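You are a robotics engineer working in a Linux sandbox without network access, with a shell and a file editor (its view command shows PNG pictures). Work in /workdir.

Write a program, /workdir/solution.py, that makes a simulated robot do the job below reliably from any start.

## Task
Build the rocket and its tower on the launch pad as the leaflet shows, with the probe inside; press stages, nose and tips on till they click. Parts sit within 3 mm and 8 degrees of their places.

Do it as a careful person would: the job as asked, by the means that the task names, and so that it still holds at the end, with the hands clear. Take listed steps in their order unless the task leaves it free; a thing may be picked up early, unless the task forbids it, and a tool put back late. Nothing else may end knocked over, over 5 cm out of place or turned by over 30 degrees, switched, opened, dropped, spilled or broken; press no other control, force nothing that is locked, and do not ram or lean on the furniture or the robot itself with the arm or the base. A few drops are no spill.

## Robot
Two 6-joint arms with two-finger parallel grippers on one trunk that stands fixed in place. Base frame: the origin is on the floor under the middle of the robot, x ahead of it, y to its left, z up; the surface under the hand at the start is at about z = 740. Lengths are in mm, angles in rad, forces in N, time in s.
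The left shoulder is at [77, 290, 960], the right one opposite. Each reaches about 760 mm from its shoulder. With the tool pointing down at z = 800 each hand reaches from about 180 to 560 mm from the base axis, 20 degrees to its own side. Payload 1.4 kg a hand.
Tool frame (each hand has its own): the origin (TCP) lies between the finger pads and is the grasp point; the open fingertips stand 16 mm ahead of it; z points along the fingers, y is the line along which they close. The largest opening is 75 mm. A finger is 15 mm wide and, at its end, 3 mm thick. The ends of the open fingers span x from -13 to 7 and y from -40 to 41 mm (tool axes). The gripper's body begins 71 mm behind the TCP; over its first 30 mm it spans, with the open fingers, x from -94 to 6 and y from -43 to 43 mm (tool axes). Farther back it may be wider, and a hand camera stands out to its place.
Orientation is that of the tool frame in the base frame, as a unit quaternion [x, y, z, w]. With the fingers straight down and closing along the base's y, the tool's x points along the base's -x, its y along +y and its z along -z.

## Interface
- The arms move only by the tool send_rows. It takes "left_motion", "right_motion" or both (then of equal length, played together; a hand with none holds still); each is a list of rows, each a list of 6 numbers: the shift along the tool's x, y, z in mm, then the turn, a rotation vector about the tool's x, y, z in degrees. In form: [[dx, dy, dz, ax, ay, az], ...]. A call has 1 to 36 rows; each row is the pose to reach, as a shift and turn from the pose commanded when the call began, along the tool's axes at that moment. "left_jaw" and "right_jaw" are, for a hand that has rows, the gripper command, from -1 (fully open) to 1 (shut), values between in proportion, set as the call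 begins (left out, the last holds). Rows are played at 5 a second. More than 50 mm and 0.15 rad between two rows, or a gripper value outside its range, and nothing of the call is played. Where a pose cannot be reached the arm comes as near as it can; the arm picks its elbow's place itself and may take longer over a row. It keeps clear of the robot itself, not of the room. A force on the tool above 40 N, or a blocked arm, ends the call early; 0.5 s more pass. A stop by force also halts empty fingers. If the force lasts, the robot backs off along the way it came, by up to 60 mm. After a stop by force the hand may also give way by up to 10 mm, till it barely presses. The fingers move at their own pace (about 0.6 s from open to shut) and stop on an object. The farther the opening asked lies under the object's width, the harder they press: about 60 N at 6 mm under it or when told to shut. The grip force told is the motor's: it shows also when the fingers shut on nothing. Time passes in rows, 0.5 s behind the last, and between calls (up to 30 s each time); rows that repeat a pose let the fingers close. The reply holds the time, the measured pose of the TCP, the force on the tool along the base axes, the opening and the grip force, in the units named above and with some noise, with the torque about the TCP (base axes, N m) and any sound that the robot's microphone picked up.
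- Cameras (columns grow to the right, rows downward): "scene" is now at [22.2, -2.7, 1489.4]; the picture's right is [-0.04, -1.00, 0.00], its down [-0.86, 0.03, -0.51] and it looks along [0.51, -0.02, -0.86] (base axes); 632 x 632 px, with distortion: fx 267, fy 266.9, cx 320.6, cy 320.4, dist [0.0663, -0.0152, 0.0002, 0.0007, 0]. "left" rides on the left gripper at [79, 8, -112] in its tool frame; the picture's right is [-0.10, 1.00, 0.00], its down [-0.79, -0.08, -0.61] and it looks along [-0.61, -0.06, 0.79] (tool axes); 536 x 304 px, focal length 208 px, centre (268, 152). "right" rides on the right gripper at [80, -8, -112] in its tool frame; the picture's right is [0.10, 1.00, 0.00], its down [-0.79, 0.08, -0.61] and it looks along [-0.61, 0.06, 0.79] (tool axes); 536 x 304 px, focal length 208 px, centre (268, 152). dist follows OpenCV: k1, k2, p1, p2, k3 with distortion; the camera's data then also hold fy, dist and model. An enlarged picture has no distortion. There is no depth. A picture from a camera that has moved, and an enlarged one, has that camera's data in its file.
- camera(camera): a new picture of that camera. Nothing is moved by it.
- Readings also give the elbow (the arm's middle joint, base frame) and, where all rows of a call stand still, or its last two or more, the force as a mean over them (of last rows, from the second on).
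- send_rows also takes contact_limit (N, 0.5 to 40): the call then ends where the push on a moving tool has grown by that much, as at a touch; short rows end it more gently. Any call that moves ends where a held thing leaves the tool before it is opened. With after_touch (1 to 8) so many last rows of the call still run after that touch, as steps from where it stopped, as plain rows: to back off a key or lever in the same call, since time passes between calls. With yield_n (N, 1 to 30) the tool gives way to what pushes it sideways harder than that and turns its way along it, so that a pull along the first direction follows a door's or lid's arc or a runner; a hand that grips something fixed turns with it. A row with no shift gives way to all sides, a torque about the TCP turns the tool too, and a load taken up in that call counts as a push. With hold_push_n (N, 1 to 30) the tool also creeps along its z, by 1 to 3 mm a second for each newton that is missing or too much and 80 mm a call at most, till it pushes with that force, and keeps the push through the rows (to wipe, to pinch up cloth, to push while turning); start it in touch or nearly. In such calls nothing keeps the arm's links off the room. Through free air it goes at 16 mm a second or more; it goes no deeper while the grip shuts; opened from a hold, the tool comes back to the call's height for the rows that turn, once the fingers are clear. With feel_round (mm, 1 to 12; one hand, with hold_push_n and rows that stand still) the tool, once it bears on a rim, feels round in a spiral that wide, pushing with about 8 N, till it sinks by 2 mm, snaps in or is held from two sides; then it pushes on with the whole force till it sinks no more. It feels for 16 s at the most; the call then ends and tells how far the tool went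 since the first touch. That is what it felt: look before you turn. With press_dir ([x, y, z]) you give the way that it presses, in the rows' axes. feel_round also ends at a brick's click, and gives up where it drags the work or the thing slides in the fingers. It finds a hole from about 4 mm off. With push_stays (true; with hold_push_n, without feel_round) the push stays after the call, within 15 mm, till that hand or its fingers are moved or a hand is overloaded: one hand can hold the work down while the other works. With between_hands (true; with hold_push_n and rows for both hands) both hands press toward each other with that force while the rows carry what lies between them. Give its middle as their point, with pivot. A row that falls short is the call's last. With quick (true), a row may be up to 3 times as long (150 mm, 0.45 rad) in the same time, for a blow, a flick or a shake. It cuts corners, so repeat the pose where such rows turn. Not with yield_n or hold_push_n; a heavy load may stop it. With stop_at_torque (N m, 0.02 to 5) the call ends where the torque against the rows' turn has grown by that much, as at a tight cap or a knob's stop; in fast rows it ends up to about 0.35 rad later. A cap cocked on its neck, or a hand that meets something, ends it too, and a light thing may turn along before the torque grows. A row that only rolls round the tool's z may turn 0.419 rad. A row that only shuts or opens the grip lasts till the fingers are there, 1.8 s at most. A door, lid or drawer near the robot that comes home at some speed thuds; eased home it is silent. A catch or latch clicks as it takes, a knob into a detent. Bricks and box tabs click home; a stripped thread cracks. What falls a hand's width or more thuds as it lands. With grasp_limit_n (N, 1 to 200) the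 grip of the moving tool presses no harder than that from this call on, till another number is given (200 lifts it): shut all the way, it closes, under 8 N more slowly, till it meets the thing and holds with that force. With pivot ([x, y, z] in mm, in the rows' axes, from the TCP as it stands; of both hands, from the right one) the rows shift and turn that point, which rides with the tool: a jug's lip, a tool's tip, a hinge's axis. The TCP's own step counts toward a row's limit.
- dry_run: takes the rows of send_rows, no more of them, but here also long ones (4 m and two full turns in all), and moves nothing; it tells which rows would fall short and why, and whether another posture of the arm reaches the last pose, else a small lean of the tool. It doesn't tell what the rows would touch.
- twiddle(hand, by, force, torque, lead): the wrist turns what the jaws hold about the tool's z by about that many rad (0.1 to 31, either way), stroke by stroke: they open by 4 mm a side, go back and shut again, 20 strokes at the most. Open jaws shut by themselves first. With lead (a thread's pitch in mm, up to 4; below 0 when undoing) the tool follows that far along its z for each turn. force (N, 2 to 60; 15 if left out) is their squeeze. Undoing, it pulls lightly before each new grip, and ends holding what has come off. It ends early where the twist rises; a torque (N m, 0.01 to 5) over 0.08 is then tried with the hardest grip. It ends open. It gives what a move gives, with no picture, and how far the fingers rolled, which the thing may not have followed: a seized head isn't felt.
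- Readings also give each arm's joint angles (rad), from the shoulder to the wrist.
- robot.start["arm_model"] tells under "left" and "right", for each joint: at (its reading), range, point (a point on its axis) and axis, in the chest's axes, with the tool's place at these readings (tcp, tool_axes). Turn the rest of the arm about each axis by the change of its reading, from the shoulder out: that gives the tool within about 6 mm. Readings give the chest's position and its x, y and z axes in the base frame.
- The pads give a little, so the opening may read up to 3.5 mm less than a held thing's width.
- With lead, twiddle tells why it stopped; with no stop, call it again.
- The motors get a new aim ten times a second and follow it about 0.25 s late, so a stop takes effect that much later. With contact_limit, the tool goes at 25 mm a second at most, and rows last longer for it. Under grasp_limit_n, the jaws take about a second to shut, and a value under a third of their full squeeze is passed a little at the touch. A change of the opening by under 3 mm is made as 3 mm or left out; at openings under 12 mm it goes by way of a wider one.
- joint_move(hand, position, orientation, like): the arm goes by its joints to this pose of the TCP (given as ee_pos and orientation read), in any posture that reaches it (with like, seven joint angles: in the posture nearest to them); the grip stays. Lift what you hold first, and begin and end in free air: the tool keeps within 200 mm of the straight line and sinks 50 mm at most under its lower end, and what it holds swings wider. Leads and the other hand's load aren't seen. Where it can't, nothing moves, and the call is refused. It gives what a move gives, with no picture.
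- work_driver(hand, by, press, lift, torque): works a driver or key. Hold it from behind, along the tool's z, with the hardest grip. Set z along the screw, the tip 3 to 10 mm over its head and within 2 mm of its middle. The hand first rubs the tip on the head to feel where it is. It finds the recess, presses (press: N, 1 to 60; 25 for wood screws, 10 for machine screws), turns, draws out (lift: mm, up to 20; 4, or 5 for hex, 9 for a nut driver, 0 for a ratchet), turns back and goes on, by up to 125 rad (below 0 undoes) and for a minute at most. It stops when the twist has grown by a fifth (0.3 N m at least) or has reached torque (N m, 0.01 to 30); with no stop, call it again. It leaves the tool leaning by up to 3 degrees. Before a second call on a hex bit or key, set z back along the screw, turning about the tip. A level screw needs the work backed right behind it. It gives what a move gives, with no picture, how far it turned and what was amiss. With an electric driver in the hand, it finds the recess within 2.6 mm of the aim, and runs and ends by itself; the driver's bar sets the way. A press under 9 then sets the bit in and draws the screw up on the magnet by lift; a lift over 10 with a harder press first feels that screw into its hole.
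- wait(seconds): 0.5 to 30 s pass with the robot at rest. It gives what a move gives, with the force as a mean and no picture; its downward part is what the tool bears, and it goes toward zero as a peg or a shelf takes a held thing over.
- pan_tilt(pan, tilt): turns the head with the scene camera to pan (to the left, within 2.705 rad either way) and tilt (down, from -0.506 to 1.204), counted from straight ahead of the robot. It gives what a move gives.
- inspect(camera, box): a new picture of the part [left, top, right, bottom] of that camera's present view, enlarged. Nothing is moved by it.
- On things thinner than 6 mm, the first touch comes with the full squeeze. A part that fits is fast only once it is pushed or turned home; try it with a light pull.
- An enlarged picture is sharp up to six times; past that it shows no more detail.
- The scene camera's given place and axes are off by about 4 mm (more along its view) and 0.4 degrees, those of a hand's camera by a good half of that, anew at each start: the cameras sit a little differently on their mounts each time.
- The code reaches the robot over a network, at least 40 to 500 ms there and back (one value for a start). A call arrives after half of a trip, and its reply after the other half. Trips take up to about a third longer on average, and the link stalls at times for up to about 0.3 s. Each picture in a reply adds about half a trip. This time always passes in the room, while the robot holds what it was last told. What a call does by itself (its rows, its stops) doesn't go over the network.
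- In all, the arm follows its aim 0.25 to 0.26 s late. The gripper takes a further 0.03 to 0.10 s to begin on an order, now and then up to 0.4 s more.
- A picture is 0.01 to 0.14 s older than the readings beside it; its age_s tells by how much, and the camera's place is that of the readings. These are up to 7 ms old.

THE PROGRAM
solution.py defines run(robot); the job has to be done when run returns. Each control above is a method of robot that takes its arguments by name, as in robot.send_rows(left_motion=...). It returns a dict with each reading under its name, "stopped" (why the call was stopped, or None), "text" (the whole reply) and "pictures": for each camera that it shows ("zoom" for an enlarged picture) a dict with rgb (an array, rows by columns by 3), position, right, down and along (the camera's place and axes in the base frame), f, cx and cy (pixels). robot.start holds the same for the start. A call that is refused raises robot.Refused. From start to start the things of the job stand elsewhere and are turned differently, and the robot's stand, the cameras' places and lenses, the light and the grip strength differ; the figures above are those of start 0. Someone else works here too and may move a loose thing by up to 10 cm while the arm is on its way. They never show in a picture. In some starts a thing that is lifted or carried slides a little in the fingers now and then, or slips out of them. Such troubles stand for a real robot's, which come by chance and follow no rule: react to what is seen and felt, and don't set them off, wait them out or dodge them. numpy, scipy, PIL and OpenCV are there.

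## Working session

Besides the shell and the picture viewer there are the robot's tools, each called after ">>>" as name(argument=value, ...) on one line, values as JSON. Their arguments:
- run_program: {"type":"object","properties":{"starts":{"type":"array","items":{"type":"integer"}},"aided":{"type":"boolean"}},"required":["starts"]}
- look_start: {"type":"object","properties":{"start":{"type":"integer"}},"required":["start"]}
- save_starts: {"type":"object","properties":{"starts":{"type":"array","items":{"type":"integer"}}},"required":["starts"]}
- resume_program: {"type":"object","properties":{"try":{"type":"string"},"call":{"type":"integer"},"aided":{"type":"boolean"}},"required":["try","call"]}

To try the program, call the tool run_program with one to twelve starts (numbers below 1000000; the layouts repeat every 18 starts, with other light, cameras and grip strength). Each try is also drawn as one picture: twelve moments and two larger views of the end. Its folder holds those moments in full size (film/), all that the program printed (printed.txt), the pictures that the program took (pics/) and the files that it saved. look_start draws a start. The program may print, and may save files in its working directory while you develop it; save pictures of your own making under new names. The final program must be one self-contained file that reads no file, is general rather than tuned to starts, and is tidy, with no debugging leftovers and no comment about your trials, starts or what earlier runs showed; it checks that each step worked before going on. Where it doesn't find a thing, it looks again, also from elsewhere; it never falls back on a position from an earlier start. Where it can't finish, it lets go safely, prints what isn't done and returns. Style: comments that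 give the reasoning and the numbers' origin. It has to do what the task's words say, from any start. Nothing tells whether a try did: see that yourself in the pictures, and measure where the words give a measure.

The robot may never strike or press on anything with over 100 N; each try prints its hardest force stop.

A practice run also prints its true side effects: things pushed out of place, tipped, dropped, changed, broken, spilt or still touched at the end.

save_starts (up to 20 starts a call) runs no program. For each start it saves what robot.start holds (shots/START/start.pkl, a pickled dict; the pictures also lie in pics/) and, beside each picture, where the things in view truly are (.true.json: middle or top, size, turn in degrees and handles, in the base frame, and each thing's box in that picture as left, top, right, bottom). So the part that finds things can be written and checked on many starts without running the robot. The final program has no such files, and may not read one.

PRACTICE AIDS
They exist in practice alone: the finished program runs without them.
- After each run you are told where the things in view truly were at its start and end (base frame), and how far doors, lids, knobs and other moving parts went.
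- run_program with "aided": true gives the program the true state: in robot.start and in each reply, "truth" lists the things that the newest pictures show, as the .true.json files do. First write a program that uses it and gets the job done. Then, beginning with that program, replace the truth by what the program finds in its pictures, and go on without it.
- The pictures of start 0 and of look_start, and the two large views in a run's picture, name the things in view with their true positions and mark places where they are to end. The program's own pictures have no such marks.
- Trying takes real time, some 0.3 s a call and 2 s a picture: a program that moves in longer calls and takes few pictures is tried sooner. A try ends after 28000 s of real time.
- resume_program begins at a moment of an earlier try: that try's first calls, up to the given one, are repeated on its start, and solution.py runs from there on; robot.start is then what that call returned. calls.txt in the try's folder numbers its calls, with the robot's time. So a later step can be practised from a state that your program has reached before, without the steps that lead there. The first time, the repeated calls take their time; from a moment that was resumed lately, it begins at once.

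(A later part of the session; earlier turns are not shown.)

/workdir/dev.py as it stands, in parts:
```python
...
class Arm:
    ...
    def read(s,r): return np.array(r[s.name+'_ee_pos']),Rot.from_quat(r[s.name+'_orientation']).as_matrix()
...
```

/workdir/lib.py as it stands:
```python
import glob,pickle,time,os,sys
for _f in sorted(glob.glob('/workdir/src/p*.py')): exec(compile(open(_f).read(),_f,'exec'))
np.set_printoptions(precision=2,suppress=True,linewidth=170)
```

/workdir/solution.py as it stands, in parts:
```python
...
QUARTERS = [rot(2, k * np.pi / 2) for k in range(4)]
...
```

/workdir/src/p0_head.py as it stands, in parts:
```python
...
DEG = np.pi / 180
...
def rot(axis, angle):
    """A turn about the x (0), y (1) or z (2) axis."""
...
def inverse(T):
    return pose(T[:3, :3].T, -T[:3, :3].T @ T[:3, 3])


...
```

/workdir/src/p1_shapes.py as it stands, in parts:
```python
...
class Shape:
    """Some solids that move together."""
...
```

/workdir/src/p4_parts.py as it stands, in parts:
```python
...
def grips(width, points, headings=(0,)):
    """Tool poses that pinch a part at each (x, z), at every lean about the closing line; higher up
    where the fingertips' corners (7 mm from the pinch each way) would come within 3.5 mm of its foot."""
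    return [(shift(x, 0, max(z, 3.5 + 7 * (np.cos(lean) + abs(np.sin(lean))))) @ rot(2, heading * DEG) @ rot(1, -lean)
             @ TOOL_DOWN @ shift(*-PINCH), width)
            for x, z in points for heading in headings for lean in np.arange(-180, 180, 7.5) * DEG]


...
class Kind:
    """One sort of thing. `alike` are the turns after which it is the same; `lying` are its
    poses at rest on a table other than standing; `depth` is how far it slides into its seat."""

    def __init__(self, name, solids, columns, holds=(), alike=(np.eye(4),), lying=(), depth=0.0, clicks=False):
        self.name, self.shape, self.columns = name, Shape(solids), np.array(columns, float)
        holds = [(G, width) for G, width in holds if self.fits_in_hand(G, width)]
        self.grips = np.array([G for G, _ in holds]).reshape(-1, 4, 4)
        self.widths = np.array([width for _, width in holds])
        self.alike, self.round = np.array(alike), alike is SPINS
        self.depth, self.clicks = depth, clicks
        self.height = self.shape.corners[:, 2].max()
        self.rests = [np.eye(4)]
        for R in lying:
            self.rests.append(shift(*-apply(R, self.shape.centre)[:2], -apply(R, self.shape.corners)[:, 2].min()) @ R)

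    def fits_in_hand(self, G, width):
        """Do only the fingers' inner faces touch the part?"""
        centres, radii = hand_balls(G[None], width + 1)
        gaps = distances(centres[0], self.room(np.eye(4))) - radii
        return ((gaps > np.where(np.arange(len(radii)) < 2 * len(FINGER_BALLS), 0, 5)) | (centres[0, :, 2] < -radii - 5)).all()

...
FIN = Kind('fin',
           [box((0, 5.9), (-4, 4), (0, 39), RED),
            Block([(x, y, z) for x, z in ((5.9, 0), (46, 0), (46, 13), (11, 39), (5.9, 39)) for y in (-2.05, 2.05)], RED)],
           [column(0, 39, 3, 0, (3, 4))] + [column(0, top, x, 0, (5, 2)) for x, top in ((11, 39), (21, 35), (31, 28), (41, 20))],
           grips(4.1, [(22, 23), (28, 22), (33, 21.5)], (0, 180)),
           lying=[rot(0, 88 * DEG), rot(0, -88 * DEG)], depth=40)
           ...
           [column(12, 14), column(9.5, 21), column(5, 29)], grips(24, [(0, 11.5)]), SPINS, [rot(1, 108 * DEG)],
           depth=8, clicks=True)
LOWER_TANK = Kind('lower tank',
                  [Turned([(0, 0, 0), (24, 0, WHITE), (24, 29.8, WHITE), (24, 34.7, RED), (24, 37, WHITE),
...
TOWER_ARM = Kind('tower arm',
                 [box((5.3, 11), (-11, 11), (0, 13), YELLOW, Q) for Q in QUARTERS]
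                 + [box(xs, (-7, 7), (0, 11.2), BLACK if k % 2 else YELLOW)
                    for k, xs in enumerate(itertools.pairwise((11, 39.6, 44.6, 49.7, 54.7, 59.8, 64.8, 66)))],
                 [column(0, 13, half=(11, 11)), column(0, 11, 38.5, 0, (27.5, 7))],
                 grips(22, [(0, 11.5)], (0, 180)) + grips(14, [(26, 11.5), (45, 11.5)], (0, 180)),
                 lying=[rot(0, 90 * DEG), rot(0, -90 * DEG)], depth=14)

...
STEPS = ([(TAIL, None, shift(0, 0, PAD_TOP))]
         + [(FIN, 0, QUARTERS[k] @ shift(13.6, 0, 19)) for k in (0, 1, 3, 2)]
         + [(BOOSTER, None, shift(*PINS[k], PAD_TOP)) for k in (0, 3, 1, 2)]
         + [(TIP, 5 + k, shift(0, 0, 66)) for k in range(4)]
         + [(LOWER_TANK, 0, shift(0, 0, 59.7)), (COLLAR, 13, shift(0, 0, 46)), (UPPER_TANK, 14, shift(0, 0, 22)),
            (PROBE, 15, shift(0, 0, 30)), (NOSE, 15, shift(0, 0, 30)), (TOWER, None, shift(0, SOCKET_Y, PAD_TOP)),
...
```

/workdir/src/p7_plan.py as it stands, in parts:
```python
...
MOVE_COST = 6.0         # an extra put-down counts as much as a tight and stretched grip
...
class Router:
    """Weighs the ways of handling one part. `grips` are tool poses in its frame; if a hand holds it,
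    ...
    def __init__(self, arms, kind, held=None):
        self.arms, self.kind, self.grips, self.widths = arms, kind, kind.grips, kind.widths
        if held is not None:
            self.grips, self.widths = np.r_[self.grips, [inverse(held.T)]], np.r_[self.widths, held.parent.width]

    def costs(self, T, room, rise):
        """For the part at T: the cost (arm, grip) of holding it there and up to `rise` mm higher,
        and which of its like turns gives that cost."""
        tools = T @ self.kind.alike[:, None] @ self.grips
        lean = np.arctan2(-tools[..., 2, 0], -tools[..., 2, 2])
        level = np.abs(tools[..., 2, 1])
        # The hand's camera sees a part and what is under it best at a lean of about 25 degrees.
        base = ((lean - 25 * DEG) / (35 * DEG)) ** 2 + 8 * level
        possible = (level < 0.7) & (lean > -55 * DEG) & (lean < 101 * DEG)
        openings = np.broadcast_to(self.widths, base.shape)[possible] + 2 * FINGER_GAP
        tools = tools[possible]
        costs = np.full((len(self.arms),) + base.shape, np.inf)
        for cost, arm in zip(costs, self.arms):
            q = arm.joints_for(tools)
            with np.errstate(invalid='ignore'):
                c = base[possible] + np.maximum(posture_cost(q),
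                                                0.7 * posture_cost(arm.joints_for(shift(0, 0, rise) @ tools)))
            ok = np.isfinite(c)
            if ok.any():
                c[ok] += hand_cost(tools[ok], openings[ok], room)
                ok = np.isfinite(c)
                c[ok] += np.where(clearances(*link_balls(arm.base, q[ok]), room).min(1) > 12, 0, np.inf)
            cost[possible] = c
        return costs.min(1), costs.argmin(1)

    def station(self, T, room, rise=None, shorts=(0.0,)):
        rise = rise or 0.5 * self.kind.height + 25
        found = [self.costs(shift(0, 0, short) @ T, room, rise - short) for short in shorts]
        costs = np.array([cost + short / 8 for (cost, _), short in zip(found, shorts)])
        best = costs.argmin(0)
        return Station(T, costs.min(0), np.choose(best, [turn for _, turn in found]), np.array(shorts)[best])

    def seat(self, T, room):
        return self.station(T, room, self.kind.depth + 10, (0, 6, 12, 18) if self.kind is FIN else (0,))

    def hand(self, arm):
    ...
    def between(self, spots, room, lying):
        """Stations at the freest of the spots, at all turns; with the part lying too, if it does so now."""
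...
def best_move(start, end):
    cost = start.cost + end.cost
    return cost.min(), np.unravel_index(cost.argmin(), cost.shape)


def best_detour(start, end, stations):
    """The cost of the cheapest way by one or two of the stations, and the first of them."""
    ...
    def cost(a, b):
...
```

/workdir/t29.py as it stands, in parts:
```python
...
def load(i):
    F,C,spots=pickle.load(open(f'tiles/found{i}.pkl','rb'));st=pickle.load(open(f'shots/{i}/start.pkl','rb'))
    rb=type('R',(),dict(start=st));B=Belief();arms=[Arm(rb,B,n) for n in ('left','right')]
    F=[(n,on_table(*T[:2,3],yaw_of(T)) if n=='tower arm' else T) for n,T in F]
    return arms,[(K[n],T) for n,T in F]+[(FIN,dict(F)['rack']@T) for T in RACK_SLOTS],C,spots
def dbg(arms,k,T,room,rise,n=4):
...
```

```bash
cd /workdir && grep -v "pic \|pick miss" runs/012_start0/log.txt | awk '/==/{p=1} p' | awk '!/level/ || NR%1==0' | cut -c1-130 | uniq | sed -n '1,200p' | grep -v "^   force" | awk '{k=$1 $2 $3 $4} k!=l{print} {l=k}' | head -120
```

```text
== tail 0.64 left lean 30.0 short 0 16
  gripped 47.0 59.6
  lifted True [ 0.22  0.33  0.1   0.19  0.44 -0.14] 47.0
  hover [-0.43 -0.86  0.01  3.9  -1.38] 1.7 True
  hover [-0.19 -0.16 -0.06  0.67  0.25] 2.53 False
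  hover [-0.29 -0.1  -0.27  0.21 -0.48] 2.77 False
  hover [-0.27 -0.11 -0.21  0.21 -0.43] 2.77 False
  hover [-0.28 -0.11 -0.35  0.29 -0.44] 2.65 False
  hover [-0.05 -0.26 -0.71  0.29 -0.3 ] 2.59 False
  hover [-0.22 -0.17 -0.25  0.24 -0.49] 2.45 False
  hover [-0.26 -0.14 -0.3   0.23 -0.59] 2.48 False
  hover [-0.2  -0.18 -0.43  0.17 -0.61] 2.34 False
  hover [-0.12 -0.41 -0.02  1.72 -0.74] 0.41 False
  hover [ 0.12  0.37  0.4  -1.26  1.68] 1.63 False
  hover [-0.1  -0.18 -0.25  0.9  -0.34] 0.42 False
  hover [ 0.05  0.11  0.13 -0.38  0.27] 0.36 False
  hover [-0.06 -0.    0.08  0.66 -0.75] -1.65 False
    level [-0.68  0.39 11.55] [ 0.03 -0.02  0.11] F [0.6, -0.9, 0.8] []
    level [-0.14  0.07  6.11] [-0.31 -0.43  0.12] F [1.7, -1.0, 2.1] []
    level [-0.25  0.1   0.31] [-0.13 -0.32  0.15] F [0.3, 0.8, 3.0] []
    level [-0.1   0.3   0.28] [-0.12 -0.34  0.23] F [0.0, -0.4, 3.7] []
    level [-0.52 -0.2  -0.03] [-0.12 -0.36  0.23] F [3.5, -1.7, 7.5] []
    level [-1.08  0.06 -1.1 ] [-0.08 -0.37  0.21] F [0.5, 0.2, 10.6] []
    level [-0.26  0.22  0.36] [-0.11 -0.15  0.38] F [0.1, -0.8, -0.8] []
== fin 2.79 right lean 30.0 short 6 70
  gripped 2.9 59.7
  lifted True [-0.03 -0.08 -0.15  0.14 -0.18 -0.58] 2.9
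  hover [ 0.22 -0.31 -0.49  1.04 -1.78] 5.23 True
  hover [ 0.46 -0.17  0.16  0.47 -0.55] 5.67 False
  hover [ 0.65  0.01  0.34 -0.04 -0.05] 5.54 False
  hover [ 0.7  -0.    0.22 -0.02  0.22] 2.92 False
  hover [ 0.7  -0.03  0.29 -0.04  0.32] 3.03 False
  hover [ 0.7   0.    0.25 -0.07  0.26] 3.11 False
  hover [ 0.54 -0.05  0.6   0.02 -0.29] 2.99 False
  hover [ 0.54 -0.03  0.49 -0.05 -0.14] 3.06 False
  hover [ 0.53  0.11  0.55 -0.1  -0.17] 2.86 True
  hover [ 0.61  0.11  0.48  0.14 -0.01] 2.9 False
  hover [0.6  0.24 0.48 0.01 0.02] 2.91 True
    level [-0.61 -0.22 37.39] [-0.67 -0.13 -0.5 ] F [-0.2, 0.8, 0.5] []
    level [-1.36 -0.59 31.26] [-0.78 -0.05 -0.5 ] F [0.2, 0.3, 1.4] []
    level [-2.19 -1.09 23.18] [-0.89  0.   -0.53] F [-1.6, -1.0, 1.7] []
    level [-1.64 -0.92 19.2 ] [-0.85 -0.16 -0.58] F [1.5, 0.2, 2.2] []
    level [-1.16 -0.78  8.45] [-0.95 -0.33 -0.62] F [1.6, 0.7, 2.4] []
    level [-0.34 -0.91  0.28] [-0.96 -0.33 -0.72] F [1.9, 0.7, 7.0] []
    level [ 0.1  -0.78  0.74] [-0.96 -0.45 -0.73] F [0.7, -0.1, 4.4] []
    level [ 0.15 -0.83  0.7 ] [-0.96 -0.45 -0.73] F [0.4, 0.5, 3.9] []
    level [-0.03 -0.83  0.49] [-0.97 -0.41 -0.72] F [-0.3, -0.8, 4.7] []
    level [-0.04 -0.97  0.38] [-0.99 -0.38 -0.71] F [-3.0, -1.8, 3.9] []
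    level [-0.09 -0.15 -1.64] [0.92 0.04 1.33] F [-1.1, 0.1, -0.6] []
== booster 0.24 right lean 20.0 short 0 121
  gripped 22.9 60.4
  lifted True [-0.08  0.35  0.02 -0.93 -0.13  0.06] 22.9
  hover [ 0.31 -0.6   0.03  1.17 -0.36] 3.93 True
  hover [ 0.24 -0.39 -1.82  1.13 -1.24] 4.15 False
  hover [ 0.63  0.03 -3.28 -0.09 -0.13] 4.24 False
  hover [ 0.66  0.07 -3.25 -0.61 -0.09] 4.12 True
  hover [ 0.83 -0.05 -2.23 -0.19  0.71] 3.82 False
  hover [ 0.83 -0.01 -2.56 -0.21  0.48] 3.83 False
  hover [ 0.65 -0.11 -2.58  0.07  0.05] 3.86 False
  hover [ 0.7  -0.07 -2.52 -0.47  0.47] 3.97 True
  hover [ 0.65 -0.2  -2.18  0.41 -0.09] 3.66 False
  hover [ 0.77 -0.07 -2.62 -0.02  0.21] 3.68 False
  hover [ 0.76 -0.05 -2.53 -0.57  0.51] 3.92 True
  hover [ 0.67 -0.2  -2.18  0.25  0.01] 3.72 False
  hover [ 0.69 -0.14 -2.13 -0.35  0.27] 3.78 True
  hover [ 0.55 -0.32 -1.77  0.56 -0.24] 3.7 False
    level [ 0.35 -0.91 15.67] [-0.83 -0.32  2.16] F [-0.4, 0.6, 0.2] []
    level [-0.15 -0.38 10.59] [-0.61 -0.3   2.19] F [1.3, 0.6, 1.9] []
    level [-0.15 -0.16  6.06] [-0.44 -0.34  2.19] F [1.8, 1.5, 2.1] []
    level [-0.14 -0.05  2.07] [-0.31 -0.36  2.19] F [0.8, -0.1, 1.8] []
    level [-0.21  0.15 -0.25] [-0.29 -0.4   2.23] F [0.7, -0.5, 5.6] []
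    level [-0.27  0.14 -0.58] [-0.31 -0.43  2.25] F [2.0, 0.7, 10.0] []
    level [ 0.08  0.06 -0.06] [-0.25 -0.08  0.12] F [1.5, 1.3, -0.2] []
== tip 1.39 right lean 20.0 short 0 167
  gripped 22.9 60.6
  lifted True [-0.12  0.29  0.04 -0.02 -0.2  -0.31] 22.9
  hover [ 0.34 -0.55 -0.47  0.72 -1.4 ] 6.85 True
  hover [ 0.64 -0.43 -0.27  0.35 -0.28] 3.25 False
  hover [ 0.72 -0.36 -0.62  0.12 -0.03] 3.32 False
  hover [ 0.66 -0.34 -0.61 -0.03 -0.16] 3.31 True
    level [0.1  0.07 8.79] [-0.67 -0.01  0.63] F [-1.3, -0.9, 1.6] []
    level [ 0.12 -0.82  7.63] [-0.68  0.11  0.53] F [1.1, 0.9, 8.0] []
    level [0.8  0.36 7.65] [-0.43 -0.18  0.58] F [-1.1, -0.8, 6.8] []
    level [0.75 0.44 7.71] [-0.37 -0.19  0.59] F [0.8, 0.0, 7.0] []
    level [0.69 0.17 6.28] [-0.32 -0.23  0.61] F [1.6, 1.2, 9.3] []
    level [-0.06  0.08  5.31] [-0.48 -0.11  0.63] F [-0.5, -0.1, 12.0] []
    level [-0.76 -0.99  0.67] [-0.64 -0.02  0.73] F [-0.9, -2.3, 14.1] ['heard: snap']
    level [-0.7  -1.58 -0.25] [-0.62  0.15  0.68] F [-1.0, -0.3, 19.6] []
    level [-3.62 -3.86 -5.3 ] [-1.04  0.63  0.74] F [-0.3, 0.3, 27.7] []
    level [ 0.11  0.26 -0.13] [-0.47  0.08  0.01] F [-0.6, 0.3, -0.2] []
== lower tank 0.8 left lean 40.0 short 0 221
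  gripped 47.0 60.0
  lifted True [-0.05  0.3   0.04 -0.39 -0.08  0.17] 47.0
  hover [-0.52 -0.2  -0.26 -0.93 -1.54] 4.53 True
  hover [-0.24 -0.1   0.51 -0.4  -0.67] 5.24 False
  hover [-0.25  0.06  0.7  -0.65 -0.58] 5.36 False
  hover [-0.16 -0.03  0.76 -0.25 -0.33] 5.5 False
  hover [-0.16 -0.02  0.77 -0.26 -0.32] 5.37 False
  hover [-0.12 -0.01  0.83 -0.03  0.22] 5.02 True
    level [-0.09 -0.38  6.43] [-0.19  0.21 -0.84] F [0.4, 1.0, 0.1] []
    level [-1.84 -1.49  1.65] [-0.46  0.5  -0.69] F [1.2, 0.3, 1.8] []
    level [-0.73 -0.46  1.03] [-0.18  0.26 -0.71] F [1.7, -1.3, 2.7] []
    level [-0.54 -0.19  0.82] [-0.18  0.11 -0.76] F [-1.6, 0.6, 2.1] []
    level [ 0.57 -0.11  0.34] [-0.04 -0.01 -0.86] F [1.4, -0.2, 6.0] []
    level [ 0.23 -0.26 -1.4 ] [-0.07  0.09 -0.79] F [2.1, -0.1, 10.7] []
    level [ 0.59 -0.86 -2.8 ] [-0.14  0.15 -0.85] F [1.2, -1.7, 15.3] []
    level [ 0.03 -3.75 -6.46] [-0.66  0.44 -0.76] F [0.8, 0.6, 20.9] ['heard: snap']
    level [ 1.28 -0.05 -0.45] [-0.18 -0.27 -0.56] F [-0.7, 0.6, 4.0] ['stops so far: 1', 'stopped in row 4 (left hand): the arm wa
    level [ 0.02  0.14 -0.21] [-0.11  0.04  0.15] F [1.6, -0.9, 0.3] ['stops so far: 1']
```

```bash
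cd /workdir && cp -r src bak/src_b && python3 - <<'E'
def sub(p,a,b):
    s=open(p).read();assert s.count(a)==1,(p,a,s.count(a));open(p,'w').write(s.replace(a,b))
p='src/p4_parts.py'
sub(p,'''    poses at rest on a table other than standing; `depth` is how far it slides into its seat."""

    def __init__(self, name, solids, columns, holds=(), alike=(np.eye(4),), lying=(), depth=0.0, clicks=False):
        self.name, self.shape, self.columns = name, Shape(solids), np.array(columns, float)
        holds = [(G, width) for G, width in holds if self.fits_in_hand(G, width)]
        self.grips = np.array([G for G, _ in holds]).reshape(-1, 4, 4)
        self.widths = np.array([width for _, width in holds])
''','''    poses at rest on a table other than standing; `depth` is how far it slides into its seat.
    `makeshift` holds are good enough to bring it nearer, but not to fit it."""

    def __init__(self, name, solids, columns, holds=(), alike=(np.eye(4),), lying=(), depth=0.0, clicks=False,
                 makeshift=()):
        self.name, self.shape, self.columns = name, Shape(solids), np.array(columns, float)
        holds = [(G, width, sound) for group, sound in ((holds, True), (makeshift, False))
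                 for G, width in group if self.fits_in_hand(G, width)]
        self.grips, self.widths, self.sound = (np.array([hold[k] for hold in holds]) for k in range(3))
''')
sub(p,'''           depth=8, clicks=True)
LOWER''','''           depth=8, clicks=True, makeshift=grips(24, [(0, 17), (0, 22)]))
LOWER''')
sub(p,'''rot(0, -90 * DEG)], depth=14)''','''rot(0, -90 * DEG)], depth=14,
                 makeshift=grips(32, [(0, 11.5), (30, 11.5), (52, 11.5)], (-30, 30, 150, 210)))''')
p='src/p7_plan.py'
sub(p,'''        self.arms, self.kind, self.grips, self.widths = arms, kind, kind.grips, kind.widths
        if held is not None:
            self.grips, self.widths = np.r_[self.grips, [inverse(held.T)]], np.r_[self.widths, held.parent.width]
''','''        self.arms, self.kind = arms, kind
        self.grips, self.widths, self.sound = kind.grips, kind.widths, kind.sound
        if held is not None:
            # A hold that is there already is not given up for a millimetre less air at its release.
            self.grips = np.r_[self.grips, [inverse(held.T)]]
            self.widths, self.sound = np.r_[self.widths, held.parent.opening - 2], np.r_[self.sound, held.parent.sound]
''')
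sub(p,"        base = ((lean - 25 * DEG) / (35 * DEG)) ** 2 + 8 * level\n","        base = ((lean - 25 * DEG) / (35 * DEG)) ** 2 + 8 * level + 3 * ~self.sound\n")
sub(p,'''        return self.station(T, room, self.kind.depth + 10, (0, 6, 12, 18) if self.kind is FIN else (0,))
''','''        station = self.station(T, room, self.kind.depth + 10, (0, 6, 12, 18) if self.kind is FIN else (0,))
        station.cost[:, ~self.sound] = np.inf
        return station
''')
E
cat > t28.py <<'E'
from t29 import *
for i in map(int,sys.argv[1:]):
    arms,first,C,spots=load(i)
    bodies=[[k,T,False] for k,T in first];pad=bodies[0][1];P=[];out=[];t=time.time()
    for k,h,place in STEPS:
        goal=(pad if h is None else P[h])@place;P.append(goal);R=Router(arms,k);opts=[]
        for j,b in enumerate(bodies):
            if b[0] is k and not b[2]:
                room=np.vstack([x[0].room(x[1]) for x in bodies if x is not b]+[C])
                s,e=R.station(b[1],room),R.seat(goal,room);opts.append((best_move(s,e),j,s,e,room))
        if not opts: continue
        (c,(a,g)),j,s,e,room=min(opts,key=lambda o:o[0][0]);b=bodies[j];txt='%s %.0f'%(k.name[:4]+k.name[-1],c)
        if np.isfinite(c):
            tool=b[1]@k.alike[s.turn[a,g]]@k.grips[g];txt+='%s%.0f'%('LR'[a],np.degrees(np.arctan2(-tool[2,0],-tool[2,2])))+(' s%d'%e.short[a,g] if k is FIN else '')
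        if c>MOVE_COST+6:
            sts=R.between(spots,room,[r for r in k.rests[1:] if abs(r[2,2]-b[1][2,2])<.05])
            if k is TOWER_ARM: sts+=[R.seat(goal@Q,room) for Q in QUARTERS[1:]]
            c2,_=best_detour(s,e,sts)
            s0=R.station(b[1],np.vstack([kk.room(T) for jj,(kk,T) in enumerate(first) if jj!=j]+[C]))
            txt+=' [via %.0f, early %.0f; s%.0f e%.0f]'%(c2,best_detour(s0,e,sts)[0],s.cost.min(),e.cost.min())
            if k is FIN: txt+='S%d'%e.short.ravel()[e.cost.argmin()]
        if c>9 and not (k is FIN and c2<9 and txt.endswith('S0')) or e.short[a,g]>0 and np.isfinite(c): out.append(txt)
        b[1],b[2]=goal,True
    print(i,'%.0fs'%(time.time()-t),'; '.join(out),flush=True)
E
export OMP_NUM_THREADS=1;(python3 t28.py 0 1 2 3 5 6 8 9 > tmp/a.txt 2>&1 &  python3 t28.py 10 11 12 13 15 16 17 > tmp/b.txt 2>&1; wait); cat tmp/a.txt tmp/b.txt
```

```text
0 6s nosee inf [via 19, early 19; s8 e0]; towem inf [via inf, early inf; sinf e1]
1 4s nosee 13R-30 [via 15, early 13; s2 e0]
2 4s finn 4R37 s12; finn 5R45 s18; towem inf [via 10, early 10; s1 e1]
3 4s nosee 9L-32; towem inf [via 9, early 9; s1 e1]
5 6s finn 3R30 s6; finn 4R30 s6; tipp inf [via 18, early 18; s1 e0]; nosee 11R-33; towem inf [via 11, early 13; s1 e2]
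6 6s finn 3L30 s6; finn 3L30 s6; nosee inf [via 15, early 15; s2 e0]; towem inf [via 9, early 9; s1 e1]
8 3s nosee 12L52
9 2s finn 4L38 s12; finn 6L45 s18
10 5s finn 3L30 s6; finn 3L30 s6; towem inf [via 9, early 9; s1 e1]
11 6s finn 4R38 s12; finn inf [via 9, early 9; s0 e1]S0; nosee inf [via 12, early 13; s0 e1]; towem inf [via 25, early 25; s4 e2]
12 4s finn 3R30 s6; finn 3R30 s6; towem inf [via 9, early 9; s1 e1]
13 4s finn 4L38 s12; finn 11L-15 s0; finn inf [via 10, early 10; s1 e1]S0; nosee inf [via 15, early 15; s2 e0]; towem inf [via 20, early 19; s1 e2]
15 6s finn 4R37 s12; finn 7R45 s18; tipp inf [via 17, early inf; s6 e0]; nosee 12R-33 [via 12, early 12; s0 e0]; towem inf [via 11, early 11; s1 e2]
16 5s towem inf [via 8, early 8; s1 e0]
17 4s finn 4L38 s12; finn 11L-15 s0; finn inf [via 10, early 10; s0 e1]S0; nosee inf [via inf, early 16; sinf e0]; towem inf [via 22, early 22; s1 e2]
```

```bash
cd /workdir && export OMP_NUM_THREADS=1 && cat > t30.py <<'E'
from t29 import *
arms,first,C,spots=load(0);k=TOWER_ARM;T=[t for kk,t in first if kk is k][0];pad=first[0][1];R=Router(arms,k)
P=[]
for kk,h,place in STEPS: P.append((pad if h is None else P[h])@place)
for n in (0,1,5,9,13,18,19):
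    done={s[0] for s in STEPS[:n]}
    room=np.vstack([s[0].room(t) for s,t in zip(STEPS[:n],P)]+[C]+[kk.room(t) for kk,t in first if kk not in done and kk is not k])
    print(n,R.station(T,room).cost.min())
    if n in(0,9): dbg(arms,k,T,room,31,3)
E
python3 t30.py
```

```text
0 inf
  left lean 45 [ 0.  -0.  13.4] [-0.5   1.38 -0.94 -1.21  0.11  0.11] pc 1.2 1.3 air [ 2.95 -0.64 -3.53] 92 link 67.0 1
  left lean 53 [30.   -0.   13.31] [-0.47  1.4  -0.91 -1.41  0.11  0.08] pc 1.0 1.0 air [ 2.92  6.98 -8.59] 92 link 45.0 0
  left lean 53 [ 0.    0.   13.31] [-0.59  1.54 -1.23 -1.06  0.59  0.54] pc inf inf air [  2.92  -8.11 -12.71] 92 link 88.0 2
  right lean 45 [ 0.   0.  13.4] [ 0.5   1.36 -0.9  -1.21 -0.22 -0.23] pc 1.0 1.1 air [ 2.95 -7.88  4.54] 68 link 100.0 2
  right lean 53 [ 0.    0.   13.31] [ 0.51  1.24 -0.57 -1.56 -0.26 -0.2 ] pc 0.2 0.2 air [  2.92  -8.11 -12.71] 92 link 99.0 2
  right lean 53 [26.    0.   13.31] [ 0.5   1.4  -0.9  -1.39 -0.25 -0.19] pc 1.0 1.0 air [  2.92  -8.94 -12.77] 92 link 87.0 1
1 inf
5 inf
9 inf
  left lean 45 [ 0.  -0.  13.4] [-0.5   1.38 -0.94 -1.21  0.11  0.11] pc 1.2 1.3 air [ 2.95 14.02 -3.53] 92 link 67.0 1
  left lean 53 [30.   -0.   13.31] [-0.47  1.4  -0.91 -1.41  0.11  0.08] pc 1.0 1.0 air [ 2.92 12.37 -8.59] 92 link 45.0 0
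  left lean 53 [ 0.    0.   13.31] [-0.5   1.25 -0.59 -1.57  0.13  0.1 ] pc 0.2 0.2 air [  2.92  12.37 -14.29] 92 link 55.0 1
  right lean 53 [30.    0.   13.31] [ 0.4   1.44 -0.98 -1.35  0.25  0.2 ] pc 1.4 1.4 air [  2.92  12.37 -12.71] 92 link 52.0 1
  right lean 60 [ 0.    0.   13.06] [ 0.62  1.46 -1.   -1.25 -0.79 -0.62] pc 1.8 1.6 air [  2.86  10.47 -20.62] 92 link 45.0 2
  right lean 60 [52.    0.   13.06] [ 0.38  1.49 -1.   -1.52  0.29  0.17] pc 1.5 1.3 air [  2.86  10.47 -20.62] 92 link 36.0 1
13 inf
18 inf
19 inf
```

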